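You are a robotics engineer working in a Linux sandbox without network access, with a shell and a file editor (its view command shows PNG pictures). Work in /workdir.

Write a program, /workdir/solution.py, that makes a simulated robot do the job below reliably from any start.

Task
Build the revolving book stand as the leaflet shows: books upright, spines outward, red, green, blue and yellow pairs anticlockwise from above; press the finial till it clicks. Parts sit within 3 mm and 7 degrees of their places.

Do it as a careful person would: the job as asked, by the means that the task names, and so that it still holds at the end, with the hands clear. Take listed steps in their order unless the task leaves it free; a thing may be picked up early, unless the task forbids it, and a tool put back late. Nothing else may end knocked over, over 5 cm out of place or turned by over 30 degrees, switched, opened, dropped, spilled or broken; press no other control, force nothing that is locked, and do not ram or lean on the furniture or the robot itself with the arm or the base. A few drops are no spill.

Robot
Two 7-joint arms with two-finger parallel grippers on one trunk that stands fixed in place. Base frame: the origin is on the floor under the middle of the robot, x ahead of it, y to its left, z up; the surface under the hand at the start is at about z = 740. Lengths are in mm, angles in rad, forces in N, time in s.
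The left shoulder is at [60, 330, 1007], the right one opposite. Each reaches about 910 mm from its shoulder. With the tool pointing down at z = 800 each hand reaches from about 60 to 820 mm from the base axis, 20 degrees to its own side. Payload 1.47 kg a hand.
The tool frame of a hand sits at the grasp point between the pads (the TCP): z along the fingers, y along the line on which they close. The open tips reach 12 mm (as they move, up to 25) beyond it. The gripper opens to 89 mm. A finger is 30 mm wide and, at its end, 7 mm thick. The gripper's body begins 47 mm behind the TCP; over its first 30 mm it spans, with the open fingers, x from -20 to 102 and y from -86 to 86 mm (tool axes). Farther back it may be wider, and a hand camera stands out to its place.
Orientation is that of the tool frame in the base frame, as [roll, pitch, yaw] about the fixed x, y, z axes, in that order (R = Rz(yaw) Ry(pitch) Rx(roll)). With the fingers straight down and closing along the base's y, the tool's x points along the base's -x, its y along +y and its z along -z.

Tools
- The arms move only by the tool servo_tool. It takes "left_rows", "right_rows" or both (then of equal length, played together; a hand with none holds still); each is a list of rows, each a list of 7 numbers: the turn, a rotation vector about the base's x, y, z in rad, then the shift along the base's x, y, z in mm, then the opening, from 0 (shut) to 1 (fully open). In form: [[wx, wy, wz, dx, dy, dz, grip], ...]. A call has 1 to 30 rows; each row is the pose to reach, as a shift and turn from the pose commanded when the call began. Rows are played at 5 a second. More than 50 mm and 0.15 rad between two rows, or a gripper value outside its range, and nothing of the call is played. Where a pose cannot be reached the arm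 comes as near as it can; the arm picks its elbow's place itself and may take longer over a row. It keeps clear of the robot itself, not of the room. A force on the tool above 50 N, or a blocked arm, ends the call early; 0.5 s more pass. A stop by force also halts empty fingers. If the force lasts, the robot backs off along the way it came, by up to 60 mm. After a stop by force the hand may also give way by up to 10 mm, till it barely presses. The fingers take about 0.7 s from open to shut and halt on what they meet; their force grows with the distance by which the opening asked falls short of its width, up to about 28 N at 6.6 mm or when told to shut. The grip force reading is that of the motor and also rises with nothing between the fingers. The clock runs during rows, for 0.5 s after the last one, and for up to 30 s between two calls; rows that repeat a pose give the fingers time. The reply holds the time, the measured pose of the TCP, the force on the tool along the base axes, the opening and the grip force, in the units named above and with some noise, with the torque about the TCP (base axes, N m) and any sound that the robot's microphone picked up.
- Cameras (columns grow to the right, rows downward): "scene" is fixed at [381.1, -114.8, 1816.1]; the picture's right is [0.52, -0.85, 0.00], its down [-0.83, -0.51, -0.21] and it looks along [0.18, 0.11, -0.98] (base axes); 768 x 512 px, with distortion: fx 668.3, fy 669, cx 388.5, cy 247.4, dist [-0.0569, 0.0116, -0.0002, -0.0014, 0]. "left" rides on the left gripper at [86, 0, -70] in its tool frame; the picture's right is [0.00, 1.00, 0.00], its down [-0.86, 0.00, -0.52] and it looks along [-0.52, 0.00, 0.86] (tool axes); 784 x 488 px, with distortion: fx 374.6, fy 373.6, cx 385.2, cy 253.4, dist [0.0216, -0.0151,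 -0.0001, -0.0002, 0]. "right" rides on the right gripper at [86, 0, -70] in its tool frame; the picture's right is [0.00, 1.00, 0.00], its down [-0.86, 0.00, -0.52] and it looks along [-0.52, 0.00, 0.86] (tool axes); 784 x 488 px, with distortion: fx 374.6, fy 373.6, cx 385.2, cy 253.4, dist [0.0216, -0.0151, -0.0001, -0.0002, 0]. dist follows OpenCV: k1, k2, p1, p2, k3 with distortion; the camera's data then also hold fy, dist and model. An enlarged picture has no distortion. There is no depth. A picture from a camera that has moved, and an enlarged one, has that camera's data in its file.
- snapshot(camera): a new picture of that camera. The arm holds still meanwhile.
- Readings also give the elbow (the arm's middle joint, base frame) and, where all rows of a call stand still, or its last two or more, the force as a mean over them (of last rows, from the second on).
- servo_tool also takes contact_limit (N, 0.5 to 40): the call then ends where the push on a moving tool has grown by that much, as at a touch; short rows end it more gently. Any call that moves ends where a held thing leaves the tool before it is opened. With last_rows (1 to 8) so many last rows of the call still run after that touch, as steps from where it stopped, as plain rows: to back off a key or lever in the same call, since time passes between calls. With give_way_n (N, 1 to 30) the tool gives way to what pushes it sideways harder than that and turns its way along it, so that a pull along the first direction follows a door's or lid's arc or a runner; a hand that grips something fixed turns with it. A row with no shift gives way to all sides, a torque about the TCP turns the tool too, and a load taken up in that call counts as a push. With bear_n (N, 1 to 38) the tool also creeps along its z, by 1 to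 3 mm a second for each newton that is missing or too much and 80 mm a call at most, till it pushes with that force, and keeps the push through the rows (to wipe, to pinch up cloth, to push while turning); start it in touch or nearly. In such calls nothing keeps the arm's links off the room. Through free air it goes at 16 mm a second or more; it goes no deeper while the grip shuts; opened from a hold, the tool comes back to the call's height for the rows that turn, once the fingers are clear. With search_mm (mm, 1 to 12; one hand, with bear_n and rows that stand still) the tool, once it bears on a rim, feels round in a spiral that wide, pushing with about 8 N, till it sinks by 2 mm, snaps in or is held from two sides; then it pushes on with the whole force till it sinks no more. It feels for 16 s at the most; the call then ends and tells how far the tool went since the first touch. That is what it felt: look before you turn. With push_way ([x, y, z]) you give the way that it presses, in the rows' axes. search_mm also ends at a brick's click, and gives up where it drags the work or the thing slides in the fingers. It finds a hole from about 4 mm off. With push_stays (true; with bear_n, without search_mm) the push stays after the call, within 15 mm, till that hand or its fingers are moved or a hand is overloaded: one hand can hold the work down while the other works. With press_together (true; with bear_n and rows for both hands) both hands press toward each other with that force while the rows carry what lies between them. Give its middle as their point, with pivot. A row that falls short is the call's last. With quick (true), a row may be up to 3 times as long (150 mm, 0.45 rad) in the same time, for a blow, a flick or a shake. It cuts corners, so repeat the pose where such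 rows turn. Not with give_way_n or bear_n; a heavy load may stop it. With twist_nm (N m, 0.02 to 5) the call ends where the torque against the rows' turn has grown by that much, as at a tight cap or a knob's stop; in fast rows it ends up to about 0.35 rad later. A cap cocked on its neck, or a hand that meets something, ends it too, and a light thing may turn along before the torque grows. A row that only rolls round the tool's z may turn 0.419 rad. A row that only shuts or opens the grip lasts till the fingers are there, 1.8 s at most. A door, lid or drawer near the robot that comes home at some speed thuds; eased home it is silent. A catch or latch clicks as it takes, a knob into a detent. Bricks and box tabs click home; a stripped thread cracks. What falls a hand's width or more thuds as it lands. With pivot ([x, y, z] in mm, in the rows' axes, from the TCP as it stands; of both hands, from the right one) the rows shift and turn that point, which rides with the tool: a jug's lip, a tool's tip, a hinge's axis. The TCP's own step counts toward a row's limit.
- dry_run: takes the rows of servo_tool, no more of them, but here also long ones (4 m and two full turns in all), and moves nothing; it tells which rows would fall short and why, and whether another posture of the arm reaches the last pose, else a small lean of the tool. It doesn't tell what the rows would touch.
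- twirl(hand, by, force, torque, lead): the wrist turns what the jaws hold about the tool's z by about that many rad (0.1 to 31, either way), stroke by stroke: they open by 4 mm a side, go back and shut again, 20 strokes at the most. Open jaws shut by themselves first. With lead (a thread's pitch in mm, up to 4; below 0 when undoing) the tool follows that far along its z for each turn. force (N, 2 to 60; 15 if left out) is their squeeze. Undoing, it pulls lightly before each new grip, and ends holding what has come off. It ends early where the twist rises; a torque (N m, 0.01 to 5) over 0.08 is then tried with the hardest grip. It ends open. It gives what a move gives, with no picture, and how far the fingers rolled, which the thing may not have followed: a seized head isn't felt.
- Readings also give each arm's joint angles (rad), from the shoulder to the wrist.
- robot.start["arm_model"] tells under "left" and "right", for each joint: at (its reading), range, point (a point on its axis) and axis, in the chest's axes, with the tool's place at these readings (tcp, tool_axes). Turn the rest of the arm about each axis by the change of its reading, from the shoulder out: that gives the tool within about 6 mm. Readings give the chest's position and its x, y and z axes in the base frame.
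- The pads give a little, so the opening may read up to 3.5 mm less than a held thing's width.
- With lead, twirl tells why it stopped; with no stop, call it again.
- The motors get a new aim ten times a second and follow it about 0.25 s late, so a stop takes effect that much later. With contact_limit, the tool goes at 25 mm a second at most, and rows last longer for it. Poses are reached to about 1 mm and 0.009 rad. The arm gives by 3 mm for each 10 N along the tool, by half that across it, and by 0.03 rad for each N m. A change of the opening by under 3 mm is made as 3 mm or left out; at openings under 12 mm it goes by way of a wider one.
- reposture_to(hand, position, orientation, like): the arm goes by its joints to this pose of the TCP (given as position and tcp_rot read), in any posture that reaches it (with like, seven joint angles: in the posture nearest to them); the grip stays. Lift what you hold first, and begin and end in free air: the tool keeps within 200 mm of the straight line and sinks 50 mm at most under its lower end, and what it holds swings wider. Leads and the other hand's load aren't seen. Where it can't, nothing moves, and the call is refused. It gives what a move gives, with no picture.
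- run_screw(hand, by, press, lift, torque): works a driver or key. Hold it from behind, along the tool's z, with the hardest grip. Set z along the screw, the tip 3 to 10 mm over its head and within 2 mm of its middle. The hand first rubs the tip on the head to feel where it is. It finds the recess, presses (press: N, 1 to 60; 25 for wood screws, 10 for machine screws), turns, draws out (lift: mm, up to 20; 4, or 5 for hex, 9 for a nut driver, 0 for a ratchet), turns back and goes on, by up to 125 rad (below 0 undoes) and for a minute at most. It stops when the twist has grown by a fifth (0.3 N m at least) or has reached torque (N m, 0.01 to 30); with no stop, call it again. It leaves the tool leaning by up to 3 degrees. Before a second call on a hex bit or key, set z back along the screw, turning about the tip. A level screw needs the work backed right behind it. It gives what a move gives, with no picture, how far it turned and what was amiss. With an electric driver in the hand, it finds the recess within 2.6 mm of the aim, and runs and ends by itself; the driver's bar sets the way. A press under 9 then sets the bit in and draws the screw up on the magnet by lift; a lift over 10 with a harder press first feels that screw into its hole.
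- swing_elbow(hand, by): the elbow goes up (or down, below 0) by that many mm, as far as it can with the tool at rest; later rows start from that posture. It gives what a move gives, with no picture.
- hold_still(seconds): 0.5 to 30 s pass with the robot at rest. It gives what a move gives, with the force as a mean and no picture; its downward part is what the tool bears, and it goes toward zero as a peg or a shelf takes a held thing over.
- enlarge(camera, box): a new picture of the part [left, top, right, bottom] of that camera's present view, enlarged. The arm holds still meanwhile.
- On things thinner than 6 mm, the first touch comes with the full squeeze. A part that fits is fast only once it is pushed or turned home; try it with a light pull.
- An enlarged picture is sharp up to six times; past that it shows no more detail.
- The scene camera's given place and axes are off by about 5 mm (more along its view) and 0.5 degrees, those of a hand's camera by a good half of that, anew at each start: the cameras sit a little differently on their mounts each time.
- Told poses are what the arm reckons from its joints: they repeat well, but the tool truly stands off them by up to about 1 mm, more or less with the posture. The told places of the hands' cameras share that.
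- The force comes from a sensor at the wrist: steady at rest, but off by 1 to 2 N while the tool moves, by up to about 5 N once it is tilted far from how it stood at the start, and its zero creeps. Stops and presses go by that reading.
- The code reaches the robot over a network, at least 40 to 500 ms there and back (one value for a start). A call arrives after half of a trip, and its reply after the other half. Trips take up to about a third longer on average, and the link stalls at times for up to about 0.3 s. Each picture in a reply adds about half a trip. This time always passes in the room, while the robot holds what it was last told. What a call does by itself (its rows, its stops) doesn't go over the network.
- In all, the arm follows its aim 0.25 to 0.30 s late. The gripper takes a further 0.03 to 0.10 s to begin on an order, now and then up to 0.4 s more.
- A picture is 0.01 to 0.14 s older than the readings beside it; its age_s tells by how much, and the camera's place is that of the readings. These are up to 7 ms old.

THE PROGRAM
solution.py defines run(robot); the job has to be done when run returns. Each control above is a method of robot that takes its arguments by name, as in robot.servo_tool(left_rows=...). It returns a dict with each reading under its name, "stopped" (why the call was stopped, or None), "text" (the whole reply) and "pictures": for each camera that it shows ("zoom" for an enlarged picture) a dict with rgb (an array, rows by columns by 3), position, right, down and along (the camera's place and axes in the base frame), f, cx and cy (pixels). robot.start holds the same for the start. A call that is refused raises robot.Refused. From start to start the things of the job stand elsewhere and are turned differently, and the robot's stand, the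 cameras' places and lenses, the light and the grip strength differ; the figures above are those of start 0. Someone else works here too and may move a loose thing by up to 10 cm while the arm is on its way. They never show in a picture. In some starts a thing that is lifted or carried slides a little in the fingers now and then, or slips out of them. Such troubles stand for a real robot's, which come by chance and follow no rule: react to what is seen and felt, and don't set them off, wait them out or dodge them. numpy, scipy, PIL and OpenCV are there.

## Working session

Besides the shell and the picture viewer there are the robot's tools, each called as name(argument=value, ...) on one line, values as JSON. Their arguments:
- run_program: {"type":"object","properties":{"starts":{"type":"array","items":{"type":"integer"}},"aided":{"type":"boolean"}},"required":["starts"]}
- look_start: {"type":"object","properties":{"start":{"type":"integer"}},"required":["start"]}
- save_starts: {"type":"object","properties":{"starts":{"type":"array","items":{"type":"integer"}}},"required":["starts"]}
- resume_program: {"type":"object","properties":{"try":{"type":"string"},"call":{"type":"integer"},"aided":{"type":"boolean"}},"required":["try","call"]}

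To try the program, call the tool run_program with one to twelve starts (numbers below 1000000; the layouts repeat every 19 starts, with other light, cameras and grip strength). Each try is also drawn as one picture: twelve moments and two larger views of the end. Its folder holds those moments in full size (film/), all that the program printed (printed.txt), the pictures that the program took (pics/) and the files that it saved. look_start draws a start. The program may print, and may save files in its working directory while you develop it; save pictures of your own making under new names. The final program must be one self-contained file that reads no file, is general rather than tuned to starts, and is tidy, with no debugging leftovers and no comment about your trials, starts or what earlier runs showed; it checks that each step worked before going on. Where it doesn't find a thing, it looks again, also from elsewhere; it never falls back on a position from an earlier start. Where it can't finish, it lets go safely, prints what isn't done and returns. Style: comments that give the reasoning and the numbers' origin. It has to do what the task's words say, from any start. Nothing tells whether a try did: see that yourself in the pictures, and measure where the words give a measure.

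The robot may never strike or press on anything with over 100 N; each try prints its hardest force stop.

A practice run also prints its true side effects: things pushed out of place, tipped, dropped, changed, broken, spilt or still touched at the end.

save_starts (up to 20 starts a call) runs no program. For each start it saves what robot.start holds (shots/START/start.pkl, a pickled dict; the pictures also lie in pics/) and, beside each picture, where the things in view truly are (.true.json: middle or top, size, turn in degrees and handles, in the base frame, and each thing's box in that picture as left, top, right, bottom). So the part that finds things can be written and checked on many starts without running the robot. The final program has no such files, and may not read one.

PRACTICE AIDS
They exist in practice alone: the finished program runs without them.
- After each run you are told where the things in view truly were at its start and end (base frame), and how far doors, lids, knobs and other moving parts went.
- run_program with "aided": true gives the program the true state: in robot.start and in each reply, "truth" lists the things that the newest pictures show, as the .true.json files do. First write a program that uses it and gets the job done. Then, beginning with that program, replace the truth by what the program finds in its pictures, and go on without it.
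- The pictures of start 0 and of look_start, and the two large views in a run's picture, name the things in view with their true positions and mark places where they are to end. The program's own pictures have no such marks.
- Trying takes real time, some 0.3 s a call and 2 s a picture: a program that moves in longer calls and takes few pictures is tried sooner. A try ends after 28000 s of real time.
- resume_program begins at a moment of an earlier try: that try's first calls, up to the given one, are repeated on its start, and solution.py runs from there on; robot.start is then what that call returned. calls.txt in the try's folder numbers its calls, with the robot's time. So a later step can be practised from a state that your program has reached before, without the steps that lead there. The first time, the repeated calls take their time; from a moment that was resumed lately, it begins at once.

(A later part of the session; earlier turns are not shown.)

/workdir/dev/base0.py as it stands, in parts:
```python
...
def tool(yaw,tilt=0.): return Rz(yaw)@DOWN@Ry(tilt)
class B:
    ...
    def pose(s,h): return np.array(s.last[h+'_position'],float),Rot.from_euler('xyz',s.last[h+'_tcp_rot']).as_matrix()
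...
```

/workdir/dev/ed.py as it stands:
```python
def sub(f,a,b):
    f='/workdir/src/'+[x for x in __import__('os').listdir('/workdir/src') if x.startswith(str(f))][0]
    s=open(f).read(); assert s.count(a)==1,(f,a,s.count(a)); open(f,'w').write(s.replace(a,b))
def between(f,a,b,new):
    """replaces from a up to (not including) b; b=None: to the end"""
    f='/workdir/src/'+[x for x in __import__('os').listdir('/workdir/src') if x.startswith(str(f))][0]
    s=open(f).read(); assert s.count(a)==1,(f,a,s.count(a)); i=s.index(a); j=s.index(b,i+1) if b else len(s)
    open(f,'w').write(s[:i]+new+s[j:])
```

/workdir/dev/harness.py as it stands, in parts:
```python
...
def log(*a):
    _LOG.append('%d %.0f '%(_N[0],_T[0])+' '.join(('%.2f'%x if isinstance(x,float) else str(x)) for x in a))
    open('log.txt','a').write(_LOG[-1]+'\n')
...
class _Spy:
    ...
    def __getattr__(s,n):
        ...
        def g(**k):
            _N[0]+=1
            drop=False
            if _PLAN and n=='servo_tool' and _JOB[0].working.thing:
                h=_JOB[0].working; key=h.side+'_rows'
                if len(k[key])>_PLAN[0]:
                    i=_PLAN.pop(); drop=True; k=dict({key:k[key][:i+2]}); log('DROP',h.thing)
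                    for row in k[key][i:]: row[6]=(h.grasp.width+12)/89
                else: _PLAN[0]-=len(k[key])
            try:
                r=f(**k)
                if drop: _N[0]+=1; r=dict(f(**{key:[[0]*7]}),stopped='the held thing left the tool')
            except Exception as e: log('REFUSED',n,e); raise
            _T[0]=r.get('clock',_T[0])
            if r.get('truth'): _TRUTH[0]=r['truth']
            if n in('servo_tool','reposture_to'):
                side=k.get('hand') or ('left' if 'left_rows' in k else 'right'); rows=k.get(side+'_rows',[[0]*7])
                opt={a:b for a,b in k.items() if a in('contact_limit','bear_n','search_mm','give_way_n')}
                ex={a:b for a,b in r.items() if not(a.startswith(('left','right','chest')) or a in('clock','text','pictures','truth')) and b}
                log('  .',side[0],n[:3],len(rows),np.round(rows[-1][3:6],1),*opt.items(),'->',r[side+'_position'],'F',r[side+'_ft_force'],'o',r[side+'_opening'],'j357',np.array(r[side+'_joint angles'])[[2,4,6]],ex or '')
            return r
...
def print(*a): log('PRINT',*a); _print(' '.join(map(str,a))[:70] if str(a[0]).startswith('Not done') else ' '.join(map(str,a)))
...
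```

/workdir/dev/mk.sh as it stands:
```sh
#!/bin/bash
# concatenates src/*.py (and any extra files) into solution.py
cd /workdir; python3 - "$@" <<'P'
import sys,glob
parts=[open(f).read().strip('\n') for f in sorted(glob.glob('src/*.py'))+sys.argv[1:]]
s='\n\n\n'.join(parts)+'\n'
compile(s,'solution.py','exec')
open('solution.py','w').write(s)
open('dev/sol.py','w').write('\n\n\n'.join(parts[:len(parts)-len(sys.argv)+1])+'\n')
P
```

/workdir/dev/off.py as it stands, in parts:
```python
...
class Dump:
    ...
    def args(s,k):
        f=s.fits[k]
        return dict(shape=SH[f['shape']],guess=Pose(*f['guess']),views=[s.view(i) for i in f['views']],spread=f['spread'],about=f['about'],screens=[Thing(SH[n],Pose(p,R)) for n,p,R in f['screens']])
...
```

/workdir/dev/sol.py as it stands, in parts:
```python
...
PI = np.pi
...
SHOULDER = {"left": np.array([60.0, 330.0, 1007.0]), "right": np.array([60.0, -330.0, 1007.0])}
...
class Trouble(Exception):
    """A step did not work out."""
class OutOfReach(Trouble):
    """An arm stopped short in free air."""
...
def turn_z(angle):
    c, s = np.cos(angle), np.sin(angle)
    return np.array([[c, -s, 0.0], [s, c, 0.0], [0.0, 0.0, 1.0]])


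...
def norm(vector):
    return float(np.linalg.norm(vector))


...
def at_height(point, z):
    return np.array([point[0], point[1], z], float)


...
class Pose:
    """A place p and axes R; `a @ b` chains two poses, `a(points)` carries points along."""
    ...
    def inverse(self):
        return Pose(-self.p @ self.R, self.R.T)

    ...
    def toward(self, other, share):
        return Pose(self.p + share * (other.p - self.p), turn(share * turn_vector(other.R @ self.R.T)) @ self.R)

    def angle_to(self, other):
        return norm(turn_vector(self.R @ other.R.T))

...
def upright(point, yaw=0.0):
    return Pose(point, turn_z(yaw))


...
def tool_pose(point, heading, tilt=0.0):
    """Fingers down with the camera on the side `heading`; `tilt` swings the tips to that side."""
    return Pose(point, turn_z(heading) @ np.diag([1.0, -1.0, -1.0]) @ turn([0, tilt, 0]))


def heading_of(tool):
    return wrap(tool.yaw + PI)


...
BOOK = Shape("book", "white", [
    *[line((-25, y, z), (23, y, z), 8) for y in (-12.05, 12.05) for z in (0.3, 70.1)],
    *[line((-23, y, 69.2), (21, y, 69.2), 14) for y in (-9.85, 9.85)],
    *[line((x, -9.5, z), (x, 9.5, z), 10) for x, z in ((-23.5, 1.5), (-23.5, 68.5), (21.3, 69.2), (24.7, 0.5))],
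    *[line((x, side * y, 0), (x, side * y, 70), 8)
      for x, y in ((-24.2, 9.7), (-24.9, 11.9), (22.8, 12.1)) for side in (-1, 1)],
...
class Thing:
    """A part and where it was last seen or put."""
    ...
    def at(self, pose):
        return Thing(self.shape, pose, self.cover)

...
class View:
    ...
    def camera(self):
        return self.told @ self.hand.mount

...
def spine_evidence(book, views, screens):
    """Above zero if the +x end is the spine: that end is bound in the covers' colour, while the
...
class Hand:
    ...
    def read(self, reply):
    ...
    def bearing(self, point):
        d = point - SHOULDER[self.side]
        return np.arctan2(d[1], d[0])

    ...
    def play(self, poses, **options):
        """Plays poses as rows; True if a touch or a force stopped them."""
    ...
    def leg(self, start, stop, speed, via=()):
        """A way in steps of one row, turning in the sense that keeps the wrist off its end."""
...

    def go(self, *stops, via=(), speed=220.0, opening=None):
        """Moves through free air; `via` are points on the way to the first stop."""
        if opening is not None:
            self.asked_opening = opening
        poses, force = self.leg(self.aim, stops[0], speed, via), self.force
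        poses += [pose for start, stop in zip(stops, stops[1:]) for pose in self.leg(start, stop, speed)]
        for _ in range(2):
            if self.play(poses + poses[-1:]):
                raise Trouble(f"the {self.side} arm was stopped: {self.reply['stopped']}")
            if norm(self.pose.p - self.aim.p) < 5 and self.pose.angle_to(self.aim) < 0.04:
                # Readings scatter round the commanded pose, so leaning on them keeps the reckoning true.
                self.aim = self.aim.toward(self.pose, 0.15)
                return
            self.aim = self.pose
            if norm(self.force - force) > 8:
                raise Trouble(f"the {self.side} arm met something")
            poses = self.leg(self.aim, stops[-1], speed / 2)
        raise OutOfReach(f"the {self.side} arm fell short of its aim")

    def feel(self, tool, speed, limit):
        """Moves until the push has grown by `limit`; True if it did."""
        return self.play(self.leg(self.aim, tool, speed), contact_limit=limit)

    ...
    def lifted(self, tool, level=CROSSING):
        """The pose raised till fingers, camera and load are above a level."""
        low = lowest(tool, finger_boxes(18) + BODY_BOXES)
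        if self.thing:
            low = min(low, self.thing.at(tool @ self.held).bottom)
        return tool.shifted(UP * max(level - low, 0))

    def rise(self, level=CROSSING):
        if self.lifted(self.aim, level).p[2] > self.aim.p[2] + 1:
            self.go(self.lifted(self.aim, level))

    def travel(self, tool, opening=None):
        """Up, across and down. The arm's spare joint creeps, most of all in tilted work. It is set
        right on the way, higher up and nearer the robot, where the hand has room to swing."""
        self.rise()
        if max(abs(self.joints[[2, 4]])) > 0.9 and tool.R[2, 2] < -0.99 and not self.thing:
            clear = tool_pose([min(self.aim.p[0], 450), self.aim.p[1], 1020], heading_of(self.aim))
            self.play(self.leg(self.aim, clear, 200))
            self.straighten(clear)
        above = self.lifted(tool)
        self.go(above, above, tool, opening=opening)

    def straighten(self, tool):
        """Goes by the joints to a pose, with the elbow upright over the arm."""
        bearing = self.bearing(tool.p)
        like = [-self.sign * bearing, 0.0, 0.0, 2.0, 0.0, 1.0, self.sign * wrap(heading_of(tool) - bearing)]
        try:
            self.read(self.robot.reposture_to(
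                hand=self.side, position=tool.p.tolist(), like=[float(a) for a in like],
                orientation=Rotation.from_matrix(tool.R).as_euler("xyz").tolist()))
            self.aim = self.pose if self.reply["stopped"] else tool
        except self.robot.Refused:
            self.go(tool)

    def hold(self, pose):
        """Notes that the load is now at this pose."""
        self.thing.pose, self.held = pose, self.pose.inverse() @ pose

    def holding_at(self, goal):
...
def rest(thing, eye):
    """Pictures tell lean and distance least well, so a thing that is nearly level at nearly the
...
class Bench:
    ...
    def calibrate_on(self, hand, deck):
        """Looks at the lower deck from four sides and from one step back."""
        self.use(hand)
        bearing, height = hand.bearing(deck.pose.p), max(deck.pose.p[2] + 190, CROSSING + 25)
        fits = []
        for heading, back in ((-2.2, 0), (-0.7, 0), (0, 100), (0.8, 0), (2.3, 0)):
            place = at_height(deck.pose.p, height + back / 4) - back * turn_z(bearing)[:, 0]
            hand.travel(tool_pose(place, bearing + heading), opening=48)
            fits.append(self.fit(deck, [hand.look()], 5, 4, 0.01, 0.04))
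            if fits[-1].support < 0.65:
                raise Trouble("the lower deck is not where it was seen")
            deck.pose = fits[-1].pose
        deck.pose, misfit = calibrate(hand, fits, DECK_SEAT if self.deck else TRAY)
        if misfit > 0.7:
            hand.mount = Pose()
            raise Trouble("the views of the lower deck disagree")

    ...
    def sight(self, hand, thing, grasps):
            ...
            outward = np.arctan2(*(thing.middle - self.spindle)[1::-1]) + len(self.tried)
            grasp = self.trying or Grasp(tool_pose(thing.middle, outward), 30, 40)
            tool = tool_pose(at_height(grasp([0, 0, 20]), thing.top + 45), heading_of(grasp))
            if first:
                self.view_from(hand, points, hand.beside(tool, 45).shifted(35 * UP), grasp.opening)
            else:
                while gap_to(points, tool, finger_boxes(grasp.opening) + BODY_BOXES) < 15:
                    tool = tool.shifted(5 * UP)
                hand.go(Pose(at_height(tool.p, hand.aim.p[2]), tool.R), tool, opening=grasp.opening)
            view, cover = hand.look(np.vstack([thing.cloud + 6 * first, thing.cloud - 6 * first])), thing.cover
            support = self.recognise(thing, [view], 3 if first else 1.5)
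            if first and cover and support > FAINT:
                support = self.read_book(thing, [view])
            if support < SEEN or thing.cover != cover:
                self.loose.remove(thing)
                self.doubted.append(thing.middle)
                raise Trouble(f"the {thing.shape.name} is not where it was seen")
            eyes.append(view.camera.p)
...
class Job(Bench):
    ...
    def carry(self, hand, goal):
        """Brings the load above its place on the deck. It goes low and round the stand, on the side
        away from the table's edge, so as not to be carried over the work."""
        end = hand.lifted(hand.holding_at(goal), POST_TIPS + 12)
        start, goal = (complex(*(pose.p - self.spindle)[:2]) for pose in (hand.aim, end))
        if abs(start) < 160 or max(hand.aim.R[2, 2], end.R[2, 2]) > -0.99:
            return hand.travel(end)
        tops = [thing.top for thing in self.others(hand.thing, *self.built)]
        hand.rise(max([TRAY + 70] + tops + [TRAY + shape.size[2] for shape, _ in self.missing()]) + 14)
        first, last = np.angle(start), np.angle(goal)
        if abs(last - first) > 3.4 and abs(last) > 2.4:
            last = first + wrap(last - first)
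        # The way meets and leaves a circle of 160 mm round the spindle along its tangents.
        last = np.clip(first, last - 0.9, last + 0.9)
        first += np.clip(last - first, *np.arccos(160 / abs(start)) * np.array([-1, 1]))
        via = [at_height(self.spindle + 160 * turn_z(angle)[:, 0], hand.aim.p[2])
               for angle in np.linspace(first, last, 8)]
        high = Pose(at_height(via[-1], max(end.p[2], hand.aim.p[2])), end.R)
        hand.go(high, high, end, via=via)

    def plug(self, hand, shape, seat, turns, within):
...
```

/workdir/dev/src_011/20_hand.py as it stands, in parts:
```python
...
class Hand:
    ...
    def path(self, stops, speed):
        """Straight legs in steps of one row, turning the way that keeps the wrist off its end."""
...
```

```bash
cd /workdir && cat src/16_find.py; cat dev/ed.py dev/off.py dev/acc.py
```

```text
# ---------------------------------------------------------------------------------------------
# Finding things anywhere on the table. Colour masks are laid out as plans at the height of a
# part's top; only what truly lies at that height coincides in pictures from several places.
# ---------------------------------------------------------------------------------------------

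class Plan:
    """A grid over all of the table that the arms reach; rows run along x."""

    CELL, LOW, SHAPE = 1.5, np.array([190.0, -760.0]), (506, 880)

    def __init__(self, views, screens=(), area=1):
        self.views, self.area = views, area
        self.clear = [view.clear_of(screens) for view in views]

    @classmethod
    def place(cls, cells):
        return cls.LOW + cls.CELL * np.asarray(cells)

    @classmethod
    def warp(cls, view, z):
        """The map from cells at a height to a view's pixels."""
        return view.K @ view.camera.R.T @ np.c_[[0, cls.CELL, 0], [cls.CELL, 0, 0], at_height(cls.LOW, z) - view.camera.p]

    def stack(self, colour, heights):
        """For each view: where the colour shows at all these heights, and where that is in sight."""
        least = np.array([np.min([cv2.warpPerspective(np.dstack([view.mask(colour), clear]), self.warp(view, z),
                                                      self.SHAPE[::-1], flags=cv2.INTER_LINEAR | cv2.WARP_INVERSE_MAP)
                                  for z in heights], axis=0) for view, clear in zip(self.views, self.clear)])
        return least[..., 0] * least[..., 1], least[..., 1]

    def layer(self, colour, *heights):
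        """The share of the views that show the colour; what only one view covers counts less."""
        shown, seen = self.stack(colour, heights)
        return shown.sum(0) / np.maximum(seen.sum(0), 1.7)

    def match(self, terms, radius, yaws=(0.0,)):
        """The best score and yaw in each cell. A term is a layer and a function of x and y in the
        part's frame that tells where the layer should be set and where it should not."""
        half = int(radius / self.CELL)
        x, y = np.mgrid[-half:half + 1, -half:half + 1] * self.CELL
        best, best_yaw = np.full(self.SHAPE, -9.0, np.float32), np.zeros(self.SHAPE)
        for yaw in yaws:
            score, (c, s) = 0, (np.cos(yaw), np.sin(yaw))
            for layer, pattern in terms:
                inside, outside = pattern(c * x + s * y, c * y - s * x)
                kernel = (inside / inside.sum() - outside / outside.sum()) / len(terms)
                score = score + cv2.filter2D(layer, -1, kernel.astype(np.float32), borderType=cv2.BORDER_CONSTANT)
            best_yaw[score > best] = yaw
            best = np.maximum(best, score)
        return best, best_yaw

    def peaks(self, matches, least, apart, most):
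        """The best scores with their poses; `matches` holds a match for each height of rest."""
        levels = list(matches)
        scores = np.array([matches[z][0] for z in levels]) * self.area
        rows, columns = np.indices(self.SHAPE)
        found = []
        while len(found) < most and scores.max() > least:
            level, i, j = np.unravel_index(scores.argmax(), scores.shape)
            place, yaw = at_height(self.place((i, j)), levels[level]), matches[levels[level]][1][i, j]
            found.append((float(scores.max()), upright(place, yaw)))
            scores[:, np.hypot(rows - i, columns - j) < apart / self.CELL] = -9
        return found


def disc(radius, gap, rim):
    return lambda x, y: (np.hypot(x, y) < radius, abs(np.hypot(x, y) - radius - gap - rim / 2) < rim / 2)


def oblong(half_x, half_y, gap, rim):
    def pattern(x, y):
        out = np.maximum(abs(x) - half_x, abs(y) - half_y)
        return out < 0, (out > gap) & (out < gap + rim)
    return pattern


def corner_holes(x, y):
    return disc(4, 2, 3)(abs(x) - HOLE_AT, abs(y) - HOLE_AT)


def slots(x, y):
    four = [oblong(25, 2.5, 2, 4)(a - SLOT_AT[0], b - SLOT_AT[1]) for a, b in ((x, y), (y, -x), (-x, -y), (-y, x))]
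    return np.any(four, axis=0)


def find_foot(plan):
    return plan.peaks({TABLE: plan.match([(plan.layer("wood", TABLE + 10), disc(68, 4, 9))], 84)}, 0.45, 80, 2)


def find_deck(plan, thickness, levels, marks):
    matches = {}
    for z in levels:
        dark = plan.layer("dark", z + thickness)
        terms = [(plan.layer("wood", z + thickness), oblong(74, 74, 3, 6))] + [(dark, mark) for mark in marks]
        matches[z] = plan.match(terms, 118, np.radians(np.arange(-45, 45, 2.5)))
    return plan.peaks(matches, 0.3, 100, 3)


def find_lower_deck(plan):
    return find_deck(plan, PLATE, [TRAY - 3, DECK_SEAT], [corner_holes, slots])


def find_top_deck(plan):
    return find_deck(plan, TOP_PLATE, [TRAY - 3, POST_TIPS], [corner_holes])


def find_ring(plan):
    return plan.peaks({z: plan.match([(plan.layer("brass", z + RING_HEIGHT), disc(17, 3, 4))], 26)
                       for z in (TABLE, TRAY, TABLE + FOOT_HEIGHT)}, 0.35, 25, 4)


def find_finial(plan):
    return plan.peaks({z: plan.match([(plan.layer("brass", z + 11), disc(11, 9, 5))], 27)
                       for z in (TABLE, TRAY)}, 0.25, 25, 8)


def find_partitions(plan):
    layer = plan.layer("pale", *(TRAY + np.array([15, 40, 65, 87])))
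    return plan.peaks({TRAY: plan.match([(layer, oblong(25, 2.3, 3, 6))], 38, np.radians(np.arange(0, 180, 4)))},
                      0.35, 30, 6)


def find_posts(plan):
    layer = plan.layer("wood", *(TRAY + np.array([16, 35, 55, 75, 90])))
    return plan.peaks({TRAY + 2: plan.match([(layer, disc(5, 5, 6))], 18)}, 0.4, 25, 6)


def find_books(plan):
    return plan.peaks({z: plan.match([(plan.layer("white", z + 69), oblong(22, 9.5, 1.5, 4))], 34,
                                     np.radians(np.arange(0, 180, 5))) for z in (TABLE, TRAY)}, 0.4, 24, 12)


def votes_map(view, colour, known, rivals, area):
    """1 where a picture shows a colour that no known thing accounts for, -1 where it does not, and
    0 where that tells nothing, as a known thing or one of the `rivals` colours may be in front."""
    on_table = cv2.warpPerspective(area, Plan.warp(view, TABLE), view.size)
    unclaimed = view.clear_of([thing for thing in known if {colour, "any"} & set(thing.colours)])
    absent = 1 - np.max([view.mask(name) for name in {colour, *rivals}], axis=0)
    votes = view.mask(colour) * unclaimed * on_table - absent * view.clear_of(known)
    return np.pad(cv2.GaussianBlur(votes, (0, 0), 2)[1:-1, 1:-1], 1)


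def patches(thing):
    """A thing's colours, each with points about its middle that show it, the ways these face, and
    how much it says to see that colour. Pages in shade are as grey as the tray."""
    shape = thing.shape
    if shape is not BOOK:
        points = 0.9 * (shape.cloud[Fit.DICE.permutation(len(shape.cloud))[:50]] - shape.middle)
        return [(shape.colour, points, 0 * points, 1)]
    bound = np.vstack([grid((-21, -7, 7, 21), (-12, 12), (-31, -10, 10, 31)), grid((25,), (-8, 8), (-31, 0, 31))])
    pages = np.vstack([grid((-18, 0, 17), (-6, 6), (-35, 35)), grid((-25,), (-6, 6), (-28, 0, 28))])
    return [(colour, points, np.trunc(points / (25, 12, 35)), worth)
            for colour, points, worth in ((thing.cover, bound, 1), ("grey", pages, 0.4))]


def find_fallen(thing, views, known, rivals, area):
    """Poses of a thing that may lie anyhow: it has to fill, and stay inside, its colour's patch in
    every view. Random poses are tried where the patches meet, and the best are bred on."""
    parts, dice = patches(thing), Fit.DICE
    maps = [[worth * votes_map(view, colour, known, rivals, area) for colour, _, _, worth in parts]
            for view in views]
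    halo = grid(*[(-1, 0, 1)] * 3)[::2] * (thing.shape.size / 2 + 12)

    def votes(view, layer, points):
        u, v = np.clip(view.project(points.reshape(-1, 3)) + 0.5, 0, np.subtract(view.size, 1)).astype(int).T
        return layer[v, u].reshape(points.shape[:-1])

    def rate(middles, turns):
        total = count = spill = 0
        for view, layers in zip(views, maps):
            eyes = np.einsum("ni,nij->nj", view.camera.p - middles, turns)
            for layer, (_, points, normals, _) in zip(layers, parts):
                facing = eyes @ normals.T >= 40 * abs(normals).sum(1)
                total += (votes(view, layer, middles[:, None] + points @ turns.transpose(0, 2, 1)) * facing).sum(1)
                count += facing.sum(1)
            spill += np.maximum(votes(view, layers[0], middles[:, None] + halo @ turns.transpose(0, 2, 1)), 0).mean(1)
        sunk = np.maximum(TABLE - middles[:, 2] - (turns[:, 2] @ parts[0][1].T).min(1), 0)
        return total / count - 0.5 * spill / len(views) - 0.02 * sunk

    cells = Plan.place(4 * np.argwhere(area[::4, ::4]))
    space = np.vstack([np.c_[cells, np.full(len(cells), TABLE + z)] for z in (4, 12, 22, 34, 47, 65, 90, 125)])
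    cast = np.array([[votes(view, layer, space) for layer in layers] for view, layers in zip(views, maps)], float)
    promise = np.maximum(cast.max(1).sum(0) - 0.7, 0) ** 3 * (cast[:, 0].max(0) > 0.5)
    if not promise.any():
        return []
    count = 6000
    squarely = Rotation.create_group("O").as_matrix()[dice.integers(24, size=count)]
    turns = turn(dice.normal(size=(count, 3)) * dice.random((count, 1)) ** 2) @ turn(
        UP * dice.uniform(0, 2 * PI, (count, 1))) @ squarely
    middles = dice.choice(space, count, p=promise / promise.sum())
    scores, found = rate(middles, turns), []
    for _ in range(30):
        middle, R = middles[scores.argmax()], turns[scores.argmax()]
        # Later picks are steered toward other places.
        scores[scores.argmax()] = -9
        scores -= 0.02 * (np.linalg.norm(middles - middle, axis=1) < 40)
        for size in (1, 1, 0.7, 0.5, 0.35, 0.25, 0.15, 0.1):
            steps = np.vstack([np.zeros(6), dice.normal(size=(100, 6))]) * size
            brood = middle + 7 * steps[:, :3], turn(0.25 * steps[:, 3:]) @ R
            rated = rate(*brood)
            middle, R = (trials[rated.argmax()] for trials in brood)
        found.append((rated.max(), Pose(middle - R @ thing.shape.middle, R)))
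    kept = []
    for score, pose in sorted(found, key=lambda pair: -pair[0]):
        middle = pose(thing.shape.middle)
        if score > 0.1 and sum(norm(other(thing.shape.middle) - middle) < 100 for _, other in kept) < 5:
            kept.append((0.4 + 0.5 * score, pose))
    return kept[:12]


def shown_on(thing, name, points, views, screens):
    """The mean of a mask over those of a thing's own points that are in sight; NaN if few are."""
    shown = np.concatenate([view.shows(name, thing.pose(points), [thing, *screens]) for view in views])
    return shown.mean() if len(shown) > 5 else np.nan


def cover_of(book, views, screens):
    covers = grid(np.linspace(-20, 20, 9), (-11.7, 11.7), (20, 35, 45, 55, 62, 69.5))
    share, cover = max((np.nan_to_num(shown_on(book, name, covers, views, screens)), name) for name in PAIRS)
    return cover if share > 0.2 else None


def spine_evidence(book, views, screens):
    """Above zero if the +x end is the spine: that end is bound in the covers' colour, while the
    other shows the pages. Both are sampled equally far from the pages' middle at x = -1.1."""
    end = np.vstack([grid((23.6, 24.4, 25.2), np.linspace(-6, 6, 7), (69.7 if book.pose.R[2, 2] > 0 else 0.3,)),
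                     grid((26.3,), np.linspace(-6, 6, 5), (5, 31, 39, 65))])
    spine, fore = (shown_on(book, book.cover, end * (side, 1, 1) - (1.1, 0, 0), views, screens) for side in (1, -1))
    return np.nan_to_num(spine, nan=0.4) - np.nan_to_num(fore, nan=0.4)


def label_is_low(book, views, screens):
    """The label is 0.8 to 1.3 lighter than the spine, on the scale of the "paper" map."""
    low, middle, high = (shown_on(book, "paper", grid((25.2,), np.linspace(-6, 6, 5), z + np.linspace(-4, 4, 4)),
                                  views, screens) for z in (18, 35, 52))
    return low > middle + 0.35 and low > high + 0.35


def lying_finial(middle, yaw):
    """The finial on its side; `middle` is on the surface."""
    return upright(middle, yaw) @ Pose([-14, 0, 12.4], turn([0, PI / 2 + FINIAL_DROOP, 0]))


def leaflet_foot(x, y):
    out = np.maximum(-x, abs(y) - 211)
    return (out < 0) & (x < 50), (out > 3) & (out < 20) & (x < 50)


class Table:
    """What stays put: the top's extent, and the leaflet's board and the two trays, each of which
    leaves an oblong gap of its own size in the felt."""

    def __init__(self, views):
        plan = Plan(views)
        felt = plan.stack("felt", [TABLE])[0].max(0)
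        self.felt = np.uint8(cv2.medianBlur(felt, 5) > 0.5)
        wide = cv2.erode(np.uint8(plan.layer("felt", TABLE) > 0.5), np.ones((15, 15), np.uint8))
        hull = cv2.convexHull(cv2.findNonZero(cv2.dilate(wide, np.ones((21, 21), np.uint8))))
        self.area = cv2.fillConvexPoly(np.zeros(Plan.SHAPE, np.float32), hull, 1)
        self.fixtures, gaps = [], self.area * (1 - felt)
        for shape in (LEAFLET, *TRAYS):
            pattern, lean = (leaflet_foot, LEAFLET_LEAN) if shape is LEAFLET else (oblong(*shape.size[:2] / 2, 2, 8), 0)
            match = plan.match([(gaps, pattern)], 242, np.radians(np.arange(-21, 22, 1.5)))
            for _, pose in plan.peaks({TABLE: match}, 0.5, 100, 1):
                self.fixtures.append(Thing(shape, pose @ Pose(R=turn([0, lean, 0]))))
                cells = (self.fixtures[-1].cloud[:, :2] - Plan.LOW) / Plan.CELL
                cv2.fillConvexPoly(gaps, cv2.convexHull(np.int32(cells[:, ::-1])), 0)

    def spots(self, foot=None):
        """Places 6 mm apart, and how far each is from anything but bare felt, were the foot taken away."""
        places = Plan.place(np.dstack(np.indices(Plan.SHAPE)))
        felt = self.felt | (np.linalg.norm(places - foot.pose.p[:2], axis=2) < 75) if foot else self.felt
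        bare = cv2.distanceTransform(np.pad(felt[1:-1, 1:-1], 1), cv2.DIST_L2, 5)[::4, ::4].ravel() * Plan.CELL
        return np.c_[places[::4, ::4].reshape(-1, 2), np.full(len(bare), TABLE)], bare
def sub(f,a,b):
    f='/workdir/src/'+[x for x in __import__('os').listdir('/workdir/src') if x.startswith(str(f))][0]
    s=open(f).read(); assert s.count(a)==1,(f,a,s.count(a)); open(f,'w').write(s.replace(a,b))
def between(f,a,b,new):
    """replaces from a up to (not including) b; b=None: to the end"""
    f='/workdir/src/'+[x for x in __import__('os').listdir('/workdir/src') if x.startswith(str(f))][0]
    s=open(f).read(); assert s.count(a)==1,(f,a,s.count(a)); i=s.index(a); j=s.index(b,i+1) if b else len(s)
    open(f,'w').write(s[:i]+new+s[j:])
import sys,pickle,glob,time; sys.path.insert(0,'/workdir/dev')
from sol import *; from mont import mont
np.set_printoptions(precision=2,suppress=True,linewidth=170)
CAM=Pose([86,0,-70],np.array([[0,1,0],[-np.cos(.5431),0,-np.sin(.5431)],[-np.sin(.5431),0,np.cos(.5431)]]).T)
class FH:
    def __init__(s): s.mount=Pose(); s.balance=np.ones(3); s.opening=0; s.pose=Pose(); s.thing=None
def mkview(pic,h=None,opening=0):
    h=h or FH(); h.opening=opening; v=View(pic,h); v.tool=v.told@CAM.inverse(); return v
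def overlay(v,items,k=1,crop=None):
    img=cv2.resize(v.rgb,None,fx=k,fy=k,interpolation=cv2.INTER_CUBIC); U=[]
    for shape,pose in items:
        X=pose(shape.outline(pose.inverse()(v.camera.p))[:,:3]); X=X[v.sees(X)]
        for u in v.project(X):
            U.append(u); cv2.circle(img,tuple(np.round(((u+.5)*k-.5)*16).astype(int).tolist()),12,(255,0,255),-1,cv2.LINE_AA,4)
    if crop and U:
        c=((np.min(U,0)+np.max(U,0))/2*k).astype(int); x,y=np.clip(c-crop//2,0,np.array(img.shape[1::-1])-crop); img=img[y:y+crop,x:x+crop]
    return img
def score(samples,pose,views,sig=0.2):
    """mean edge strength near samples (callable eye->samples)"""
    tot=[]
    for v in views:
        class S: outline=staticmethod(samples)
        e=Edges(S,pose,v,np.zeros(6),np.zeros(3),())
        w=np.hypot(.6,sig*v.K[0,0]/norm(pose.p-v.camera.p))
        if len(e.points): tot.append((e.strengths/(1+(e.offsets/w)**2)).max(1))
    return np.concatenate(tot).mean()
import sol
SH={s.name:s for s in vars(sol).values() if isinstance(s,Shape)}
class Dump:
    def __init__(s,run):
        s.dir=glob.glob('/workdir/runs/'+(run if 'start' in run else run+'_*'))[0]
        d=pickle.load(open(s.dir+'/dump.pkl','rb')); s.views,s.fits=d['views'],d['fits']; s.h={}; s.d=d
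        for k in d['mount']: s.h[k]=FH(); s.h[k].mount=Pose(*d['mount'][k]); s.h[k].balance=d['balance'][k]; s.h[k].side=k
    def view(s,i):
        e=s.views[i]; h=s.h[e['side']]; h.pose=Pose(*e['tool']); h.opening=e['opening']; h.thing=e.get('load') and Thing(SH[e['load'][0]],Pose(*e['load'][1:]))
        return View(dict(e['pic'],rgb=cv2.imdecode(e['jpg'],1)),h)
    def args(s,k):
        f=s.fits[k]
        return dict(shape=SH[f['shape']],guess=Pose(*f['guess']),views=[s.view(i) for i in f['views']],spread=f['spread'],about=f['about'],screens=[Thing(SH[n],Pose(p,R)) for n,p,R in f['screens']])
def crop(v,shape,pose,size):
    X=pose(shape.outline(pose.inverse()(v.camera.p))[:,:3]); X=X[v.sees(X)]; U=v.project(X)
    if not len(U): return cv2.resize(v.rgb,(size,size))
    c=(U.min(0)+U.max(0))/2; k=size/((U.max(0)-U.min(0)).max()*1.15+10)
    img=cv2.warpAffine(v.rgb,np.array([[k,0,size/2-k*c[0]],[0,k,size/2-k*c[1]]]),(size,size),flags=cv2.INTER_CUBIC)
    for u in (U-c)*k+size/2: cv2.circle(img,tuple(np.round(u*16).astype(int).tolist()),12,(255,0,255),-1,cv2.LINE_AA,4)
    return img
"""acc.py RUN...: own book measurements (before>after push) and true offsets on the deck"""
import sys,pickle,re,glob,numpy as np
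np.set_printoptions(precision=1,suppress=True,linewidth=200)
for d in sorted(sum((glob.glob('/workdir/runs/'+a+'*') for a in sys.argv[1:]),[])):
    out=[];cur=None
    for l in open(d+'/log.txt'):
        if ' STEP ' in l:
            cur=[] if 'book' in l and 'checking' not in l else None
            if cur is not None: out.append(cur)
        if 'SEE_BOOK' in l and cur is not None: cur.append([float(x) for x in re.findall(r'-?\d+\.\d*',l.split('SEE_BOOK')[1])])
    print(d[-11:],' '.join('%.1f>%.1f(%.0f)'%(c[0][1],c[-1][1],c[-1][3]) for c in out if c))
```

```bash
cd /workdir && cat src/14_view.py
```

```text
# ---------------------------------------------------------------------------------------------
# Pictures, and fitting a shape's edges to them.
# ---------------------------------------------------------------------------------------------

# Ranges of hue (degrees) and saturation, and the least brightness, sampled from the kit. Pale wood
# loses its colour in glare; only its brightness then tells it from the grey tray.
COLOURS = {
    "wood": [(14, 33, 0.33, 1, 25)], "pale": [(31, 64, 0.25, 0.6, 80), (31, 64, 0.1, 0.6, 200)],
    "brass": [(33, 60, 0.55, 1, 30)], "white": [(-40, 320, 0, 0.24, 175)],
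    "grey": [(-40, 320, 0, 0.12, 40), (0, 75, 0, 0.24, 40)], "felt": [(75, 195, 0.05, 0.42, 12)],
    "red": [(-30, 13, 0.36, 1, 35)], "green": [(85, 170, 0.38, 1, 25)], "blue": [(200, 255, 0.3, 1, 25)],
    "yellow": [(38, 66, 0.42, 1, 60)]}
PAIRS = ("red", "green", "blue", "yellow")
FELT_TINT = np.array([0.833, 1.0, 0.85])


def camera_pose(picture):
    u, _, v = np.linalg.svd(np.array([picture[axis] for axis in ("right", "down", "along")], float).T)
    return Pose(picture["position"], u @ v)


class View:
    """One picture of a hand camera, freed of lens distortion."""

    def __init__(self, picture, hand):
        self.hand, self.tool = hand, hand.pose
        self.fingers = finger_boxes(hand.opening)
        self.load = [hand.thing.at(hand.thing.pose)] if hand.thing else []
        # The camera's data count from a pixel's corner, OpenCV from its middle.
        self.K = np.array([[picture["f"], 0, picture["cx"] - 0.5],
                           [0, picture.get("fy", picture["f"]), picture["cy"] - 0.5], [0, 0, 1]])
        self.rgb = np.ascontiguousarray(picture["rgb"], np.uint8)
        self.size = self.rgb.shape[1::-1]
        if picture.get("dist") is not None:
            maps = cv2.initUndistortRectifyMap(self.K, np.array(picture["dist"], float), None, self.K,
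                                               self.size, cv2.CV_32FC1)
            self.rgb = cv2.remap(self.rgb, *maps, cv2.INTER_CUBIC, borderMode=cv2.BORDER_REPLICATE)
        self.smooth = cv2.GaussianBlur(self.rgb.astype(np.float32), (0, 0), 0.9)
        self.told = camera_pose(picture)
        self.masks = {}

    @property
    def camera(self):
        return self.told @ self.hand.mount

    def project(self, points):
        q = self.camera.inverse()(np.atleast_2d(points)) @ self.K.T
        return q[:, :2] / np.maximum(q[:, 2:], 1.0)

    def sees(self, points, screens=()):
        """Which points lie in the picture, hidden neither by the fingers nor by other things."""
        pixels = self.project(points)
        seen = (pixels > 3).all(1) & (pixels < np.subtract(self.size, 4)).all(1)
        for pose, boxes in [(self.tool, self.fingers)] + [(t.pose, t.shape.boxes) for t in screens]:
            back = pose.inverse()
            seen &= ~behind_boxes(back(points), back(self.camera.p), boxes)
        return seen

    def clear_of(self, screens):
        """Where the picture shows neither the fingers nor these things."""
        mask, camera = np.ones(self.size[::-1], np.uint8), self.camera
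        for pose, boxes in [(self.tool, self.fingers)] + [(t.pose, t.shape.boxes) for t in screens]:
            for low, high in boxes:
                points = pose(box_points((np.add(low, -3), np.add(high, 3)), 60))
                points = points[camera.inverse()(points)[:, 2] > 20]
                if len(points):
                    cv2.fillConvexPoly(mask, cv2.convexHull(self.project(points).astype(np.int32)), 0)
        return mask.astype(np.float32)

    def felt_balance(self):
        """Channel gains that give the table's felt its usual tint, undoing the colour cast."""
        r, g, b = self.smooth.transpose(2, 0, 1)
        felt = np.median(self.smooth[(g > 1.06 * r) & (g > b) & (g < 1.7 * r)], axis=0)
        return np.clip(np.nan_to_num(FELT_TINT * felt[1] / felt, nan=1.0), 0.8, 1.25)

    def mask(self, name):
        if name not in self.masks:
            self.masks[name] = self.segment(name)
        return self.masks[name]

    def segment(self, name):
        """Where the picture shows a colour; "dark" is a hole or slot in wood. "paper" is no mask
        but the log of the weakest channel, in which paper outshines any cover in the same light."""
        if name == "paper":
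            return np.log(self.smooth.min(2) + 10)
        if name == "dark":
            red = self.smooth[..., 0]
            around = cv2.morphologyEx(red, cv2.MORPH_CLOSE, np.ones((25, 25), np.uint8))
            return (red < 0.5 * around).astype(np.float32)
        balanced = (self.smooth * self.hand.balance).astype(np.float32)
        hue, saturation, value = cv2.split(cv2.cvtColor(balanced, cv2.COLOR_RGB2HSV))
        hue = (hue + 40) % 360 - 40
        return np.float32(np.any([(hue >= h0) & (hue <= h1) & (saturation >= s0) & (saturation <= s1)
                                  & (value >= darkest) for h0, h1, s0, s1, darkest in COLOURS[name]], axis=0))

    def shows(self, name, points, screens=()):
        """The colour mask at those points that are in sight."""
        u, v = np.round(self.project(points)[self.sees(points, screens)]).astype(int).T
        return self.mask(name)[v, u]

    def edges_across(self, pixels, normals, reach):
        """Offsets and strengths (0 to 1) of the six clearest edges along each normal."""
        steps = np.arange(-reach - 1, reach + 1.01, 0.5)
        along = np.c_[normals[:, 1], -normals[:, 0]]
        lanes = []
        for aside in (-1.5, 0, 1.5):
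            at = ((pixels + aside * along)[:, None] + steps[:, None] * normals[:, None]).astype(np.float32)
            lanes.append(cv2.remap(self.smooth, at[..., 0], at[..., 1], cv2.INTER_CUBIC,
                                   borderMode=cv2.BORDER_REPLICATE))
        mean = sum(lanes) / 3
        slope = np.linalg.norm(mean[:, 2:] - mean[:, :-2], axis=2)
        askew = np.linalg.norm(lanes[2] - lanes[0], axis=2)[:, 2:-2] / 3
        before, here, after = slope[:, :-2], slope[:, 1:-1], slope[:, 2:]
        # Grain alone gives slopes of about 2 grey levels a pixel; edges that run askew count less.
        clear = np.maximum(here - 1.5 * askew - 1.5, 0) * (here >= before) * (here > after)
        offsets = steps[2:-2] + 0.25 * (before - after) / np.minimum(before - 2 * here + after, -1e-3)
        best = np.argsort(-clear, axis=1)[:, :6]
        clear = np.take_along_axis(clear, best, 1)
        return np.take_along_axis(offsets, best, 1) * (clear > 0), clear / (clear + 4)


class Edges:
    """A shape's outline laid over one picture, with the picture's edges near each sample."""

    def __init__(self, shape, pose, view, spread, about, screens):
        samples = shape.outline(pose.inverse()(view.camera.p))
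        screens = [*screens, *(load for load in view.load if load.shape.name != shape.name)]
        samples = samples[view.sees(pose(samples[:, :3]), screens)]
        self.view, self.points, self.directions = view, samples[:, :3], samples[:, 3:]
        self.pixels = view.project(pose(self.points))
        along = view.project(pose(self.points + 0.05 * self.directions)) - self.pixels
        self.normals = np.c_[-along[:, 1], along[:, 0]] / (np.hypot(*along.T)[:, None] + 1e-12)
        self.jacobian = np.stack([self.shift(nudged(pose, 1e-3 * axis, about)) * 1e3
                                  for axis in np.eye(6)], axis=1)
        # An edge is good to about 0.7 pixels, and the models to about 0.2 mm.
        self.blur = np.full(len(samples), np.hypot(0.7, 0.2 * view.K[0, 0] / norm(pose.p - view.camera.p)))
        self.offsets = self.strengths = np.zeros((0, 6))
        if len(samples):
            reach = np.linalg.norm(self.jacobian * spread, axis=1).max() * 2.5 + 7 * self.blur[0]
            self.offsets, self.strengths = view.edges_across(self.pixels, self.normals, min(int(reach), 120))

    def shift(self, pose):
        return ((self.view.project(pose(self.points)) - self.pixels) * self.normals).sum(1)


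class Fit:
    """The pose near `guess` at which a shape's outline lies best on the pictures' edges.

    `spread` tells how far off the guess may be (three shifts, three turns, in the shape's axes).
    A cloud of trial poses that shrinks round the best one gets past stray edges; least squares
    then finish. `met` tells which samples of the visible outline lie on an edge, and `support`
    their share: under 0.35 where the thing is not, 0.45 to 0.98 where it is."""

    DICE = np.random.default_rng(0)

    def __init__(self, shape, guess, views, spread, about=(0, 0, 0), screens=(), start=np.zeros(6)):
        spread, about = np.maximum(spread, 1e-6), np.array(about, float)
        self.step, self.support, self.met = start.copy(), 0.0, np.zeros(0, bool)
        self.pose = nudged(guess, self.step, about)
        for share, slack in [(1, 1), (0.6, 1), (0.35, 1), (0.2, 1), (0.1, 1), (0, 3), (0, 2), (0, 1), (0, 1)]:
            self.edges = [Edges(shape, self.pose, view, share * spread, about, screens) for view in views]
            J, blur, offsets, strengths = (np.concatenate([getattr(e, name) for e in self.edges])
                                           for name in ("jacobian", "blur", "offsets", "strengths"))
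            if len(J) < 15:
                return
            if share:
                trials = np.vstack([np.zeros(6), self.DICE.normal(size=(500, 6))]) * share * spread
                width = np.hypot(blur, 0.3 * share * np.linalg.norm(J * spread, axis=1))
                moved = (trials @ J.T / width).astype(np.float32)
                near = np.zeros_like(moved)
                for offset, strength in zip(np.float32(offsets.T / width), np.float32(strengths.T)):
                    near = np.maximum(near, strength / (1 + (moved - offset) ** 2))
                self.step += trials[np.argmax(near.mean(1) - 0.002 * (((self.step + trials) / spread) ** 2).sum(1))]
            else:
                weights = strengths / (1 + (offsets / (slack * blur[:, None])) ** 2) ** 2
                self.matched = offsets[np.arange(len(J)), weights.argmax(1)]
                self.weight = weights.max(1) / blur ** 2
                normal = J.T @ (J * self.weight[:, None]) + np.diag(spread ** -2.0)
                self.step += np.linalg.solve(normal, J.T @ (self.weight * self.matched) - self.step / spread ** 2)
            self.pose = nudged(guess, self.step, about)
        self.met = ((abs(offsets) < 1.5 * blur[:, None]) & (strengths > 0.25)).any(1)
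        self.support = float(self.met.mean())

    def traced(self):
        """The samples that met an edge in the one view, each moved exactly onto that edge."""
        edges = self.edges[0]
        across = edges.jacobian[:, :3]
        moved = edges.points + across * (self.matched / ((across ** 2).sum(1) + 1e-9))[:, None]
        return np.c_[moved, edges.directions][self.met & (abs(self.matched) < 1.5 * edges.blur)]


def best_fit(shape, guess, views, spread, about=(0, 0, 0), screens=()):
    """A fit can settle on a parallel edge, so a doubtful one is tried again from where it ended."""
    best = Fit(shape, guess, views, spread, about, screens)
    for _ in range(3):
        if best.support > 0.9:
            break
        best = max(best, Fit(shape, guess, views, spread, about, screens, best.step), key=lambda f: f.support)
    return best


def calibrate(hand, fits, level):
    """Finds how the camera sits on its mount: only with the right mount do views of the deck
    from several headings and places agree. Returns the deck's pose and the misfit in pixels."""
    deck = upright(at_height(np.mean([fit.pose.p for fit in fits], axis=0), level), fits[0].pose.yaw)

    def misses(x):
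        hand.mount = nudged(Pose(), x[:6])
        return np.concatenate([(fit.edges[0].shift(nudged(deck, x[6:])) - fit.matched) * np.sqrt(fit.weight)
                               for fit in fits])

    # The mount is told to 3 mm and 0.3 degrees; the deck lies level at a known height.
    spread = np.array([3, 3, 3, 0.005, 0.005, 0.005, 9, 9, 0.05, 0.001, 0.001, 0.1])
    x = np.zeros(12)
    for _ in range(4):
        miss = misses(x)
        J = np.stack([(misses(x + 1e-4 * axis) - miss) * 1e4 for axis in np.eye(12)], axis=1)
        x -= np.linalg.solve(J.T @ J + np.diag(spread ** -2.0), J.T @ miss + x / spread ** 2)
    return nudged(deck, x[6:]), float(np.sqrt(np.mean(misses(x) ** 2)))
```

```bash
cd /workdir && cp -r src /tmp/src_bak_1 && python3 - <<'E'
import sys; sys.path.insert(0,'dev')
from ed import *
between(20,'    def go(self, *stops','    def feel(self','''    def go(self, stop, via=(), speed=220.0, opening=None):
        """Moves through free air, by way of the points `via`. If the arm falls short it is off
        the planned way, so it feels its way over the rest."""
        if opening is not None:
            self.asked_opening = opening
        poses, force = self.leg(self.aim, stop, speed, via), self.force
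        for care in ({}, {"contact_limit": 8}):
            if self.play(poses + poses[-1:], **care):
                raise Trouble(f"the {self.side} arm was stopped: {self.reply['stopped']}")
            if norm(self.pose.p - self.aim.p) < 5 and self.pose.angle_to(self.aim) < 0.04:
                # Readings scatter round the commanded pose, so leaning on them keeps the reckoning true.
                self.aim = self.aim.toward(self.pose, 0.15)
                return
            self.aim = self.pose
            if norm(self.force - force) > 8:
                raise Trouble(f"the {self.side} arm met something")
            self.ease()
            poses = self.leg(self.aim, stop, speed / 2)
        raise OutOfReach(f"the {self.side} arm fell short of its aim")

''')
between(20,'    def travel(self','    def straighten(self','''    def travel(self, tool, opening=None):
        """Up, across and down."""
        self.rise()
        if abs(self.joints[2]) > PI / 2 and not self.thing:
            # The upper arm has turned over, and turns back only with the hand near the shoulder.
            near = tool_pose(SHOULDER[self.side] + 300 * turn_z(self.bearing(self.aim.p))[:, 0], heading_of(self.aim))
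            self.play(self.leg(self.aim, near, 200))
            self.raise_elbow()
            self.straighten(near)
        self.ease()
        self.go(self.lifted(tool), opening=opening)
        self.ease()
        if tool.p[2] < self.aim.p[2] - 1:
            self.go(tool)

    def ease(self):
        """The elbow creeps sideways, most of all in tilted work, till some joint meets its end.
        The roll of the upper arm and of the forearm, zero with the elbow upright, tell of that."""
        upper, fore = abs(self.joints[[2, 4]])
        if (upper > 0.6 or fore > 0.3) and upper < PI / 2:
            self.raise_elbow()

    def raise_elbow(self):
        with suppress(self.robot.Refused):
            self.read(self.robot.swing_elbow(hand=self.side, by=150))

''')
sub(30,'''                hand.go(Pose(at_height(tool.p, hand.aim.p[2]), tool.R), tool, opening=grasp.opening)
''','''                hand.travel(tool, opening=grasp.opening)
''')
sub(40,'''        hand.go(high, high, end, via=via)
''','''        hand.go(high, via)
        hand.ease()
        hand.go(end)
''')
sub(30,'if misfit > 0.7:','if misfit > 1.0:')
E
sed -i "s/if n in('servo_tool','reposture_to'):/if n in('servo_tool','reposture_to','swing_elbow'):/" dev/harness.py
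cat >> dev/drive.py <<'E'
_cal=calibrate
def calibrate(*a):
    r=_cal(*a); log('MISFIT',r[1]); return r
E
dev/mk.sh; ls runs | tail -30; cat > dev/t_spine.py <<'E'
from off import *
import re,os
rows={'hand':[],'deck':[]}
for d in sorted(glob.glob('/workdir/runs/01[46]_*')):
    D=Dump(os.path.basename(d)); cover=None; last=None; out=[]
    for l in open(d+'/log.txt'):
        if ' STEP ' in l:
            m=re.search('(red|green|blue|yellow) book',l); cover=m and m.group(1); first=True; first2='checking' not in l
        m=re.search(r'fit#(\d+) book ',l)
        if m: last=int(m.group(1))
        k='hand' if 'SEE_LOAD' in l and cover and first else 'deck' if 'SEE_BOOK' in l and first2 else None
        if k:
            if k=='hand': first=False
            else: first2=False
            a=D.args(last); b=Thing(BOOK,Pose(*D.fits[last]['pose']),cover); v=a['views']
            e=spine_evidence(b,v,a['screens']); e2=spine_evidence(b.at(b.pose@upright([-2.2,0,0],PI)),v,a['screens'])
            side=b.pose.inverse()(v[0].camera.p)[0]>0
            out.append('%s%s%s %.2f/%.2f'%(k[0],cover[0],'+-'[not side],e,e2)); rows[k].append((e,e2,d[-11:],last))
    print(d[-11:],' '.join(o for o in out if o[0]=='h'))
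for k in rows: print(k,sorted(rows[k])[:10])
E
cd dev; export OMP_NUM_THREADS=1; python3 t_spine.py | sed 's/np.float[0-9]*//g; s/\(\.[0-9][0-9]\)[0-9]*/\1/g'
```

```text
011_start11
011_start2
011_start4
011_start9
012_start0
012_start11
012_start5
012_start9
013_start31
013_start32
013_start33
013_start34
014_start31
014_start32
014_start33
014_start34
014_start35
014_start36
015_start31
016_start31
016_start35
016_start37
016_start39
016_start41
016_start44
016_start45
016_start46
017_start46
018_start46
019_start46
014_start31 
014_start32 hr- 0.67/-0.73 hr+ 1.00/-1.00 hg- 0.67/-0.73 hg- 0.52/-0.62 hb- 1.00/-0.81 hb+ 1.00/-1.00 hy- 0.95/-0.77 hy- 1.00/-0.81
014_start33 hr- 0.71/-0.77 hr+ 1.00/-1.00 hg+ 0.88/-0.88 hg- 0.48/-0.58 hb- 0.76/-0.81 hb+ 0.83/-0.83 hy- 0.67/-0.65 hy+ 1.00/-1.00
014_start34 hr- 0.38/-0.50 hr- 0.33/-0.46 hg- 0.43/-0.38 hg+ 0.83/-0.83 hb- 0.57/-0.65 hb- 0.62/-0.69 hy- 0.48/-0.50 hy- 0.33/-0.38
014_start35 
014_start36 hr+ 1.00/-1.00 hr- 0.67/-0.73 hg- 0.19/-0.23 hg- 0.24/-0.27 hb+ 1.00/-1.00 hb- 0.67/-0.73 hy+ 0.66/-0.66 hy- 0.52/-0.42
016_start31 hr- 0.38/-0.50 hr+ 1.00/-1.00 hg- 0.48/-0.50 hg+ 0.95/-0.95 hb+ 1.00/-1.00 hb- 0.67/-0.73 hy- 0.67/-0.65 hy+ 1.00/-1.00
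016_start35 hr+ 1.00/-1.00 hr- 0.67/-0.69 hg- 0.33/-0.27 hg- 0.24/-0.23 hb- 0.52/-0.62 hb- 0.67/-0.73 hy+ 0.93/-0.93 hy+ 0.98/-0.98
016_start37 hr+ 1.00/-1.00 hr- 0.33/-0.46 hg- 0.67/-0.58 hg- 0.38/-0.35 hb- 0.67/-0.73 hb+ 1.00/-1.00 hy- 0.62/-0.65 hy- 0.33/-0.42
016_start39 hr- 0.76/-0.81 hr- 0.67/-0.73 hg- 0.86/-0.69 hg+ 1.00/-1.00 hb+ 1.00/-1.00 hb- 0.71/-0.77 hy- 0.62/-0.69 hy- 0.67/-0.73
016_start41 hr+ 1.00/-1.00 hr+ 0.90/-0.90 hg- 0.33/-0.46 hg- 0.38/-0.50 hb+ 1.00/-1.00 hb- 0.52/-0.62 hy- 0.57/-0.65 hy- 0.43/-0.54
016_start44 hr- 0.57/-0.65 hr- 0.48/-0.58 hg+ 1.00/-1.00 hg- 0.62/-0.65 hb- 0.67/-0.73 hb- 0.52/-0.62 hy- 0.52/-0.62 hy+ 1.00/-1.00
016_start45 hr- 0.48/-0.58 hr- 0.57/-0.65 hg- 0.62/-0.58 hg- 0.62/-0.50 hb- 0.57/-0.65 hb+ 1.00/-1.00 hy- 0.62/-0.65 hy+ 0.95/-0.95
016_start46 hr+ 0.90/-0.90 hr- 0.67/-0.73 hg+ 1.00/-1.00 hg- 1.00/-0.81 hb- 0.62/-0.69 hb- 1.00/-0.81 hy+ 1.00/-1.00 hy- 0.00/-0.19
hand [((0.0), (-0.19), '016_start46', 539), ((0.19), (-0.23), '014_start36', 281), ((0.23), (-0.26), '014_start36', 296), ((0.23), (-0.23), '016_start35', 398), ((0.33), (-0.46), '014_start34', 276), ((0.33), (-0.46), '016_start37', 257), ((0.33), (-0.46), '016_start41', 415), ((0.33), (-0.42), '016_start37', 351), ((0.33), (-0.38), '014_start34', 446), ((0.33), (-0.26), '016_start35', 383)]
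deck [((0.65), (-0.76), '016_start46', 553), ((0.75), (-0.75), '016_start35', 359), ((0.80), (-0.85), '014_start33', 456), ((0.85), (-0.85), '016_start45', 260), ((0.85), (-0.85), '016_start46', 320), ((0.87), (-0.87), '014_start32', 251), ((0.87), (-0.87), '014_start32', 266), ((0.87), (-0.87), '014_start36', 256), ((0.87), (-0.87), '016_start31', 462), ((0.87), (-0.87), '016_start37', 312)]
```

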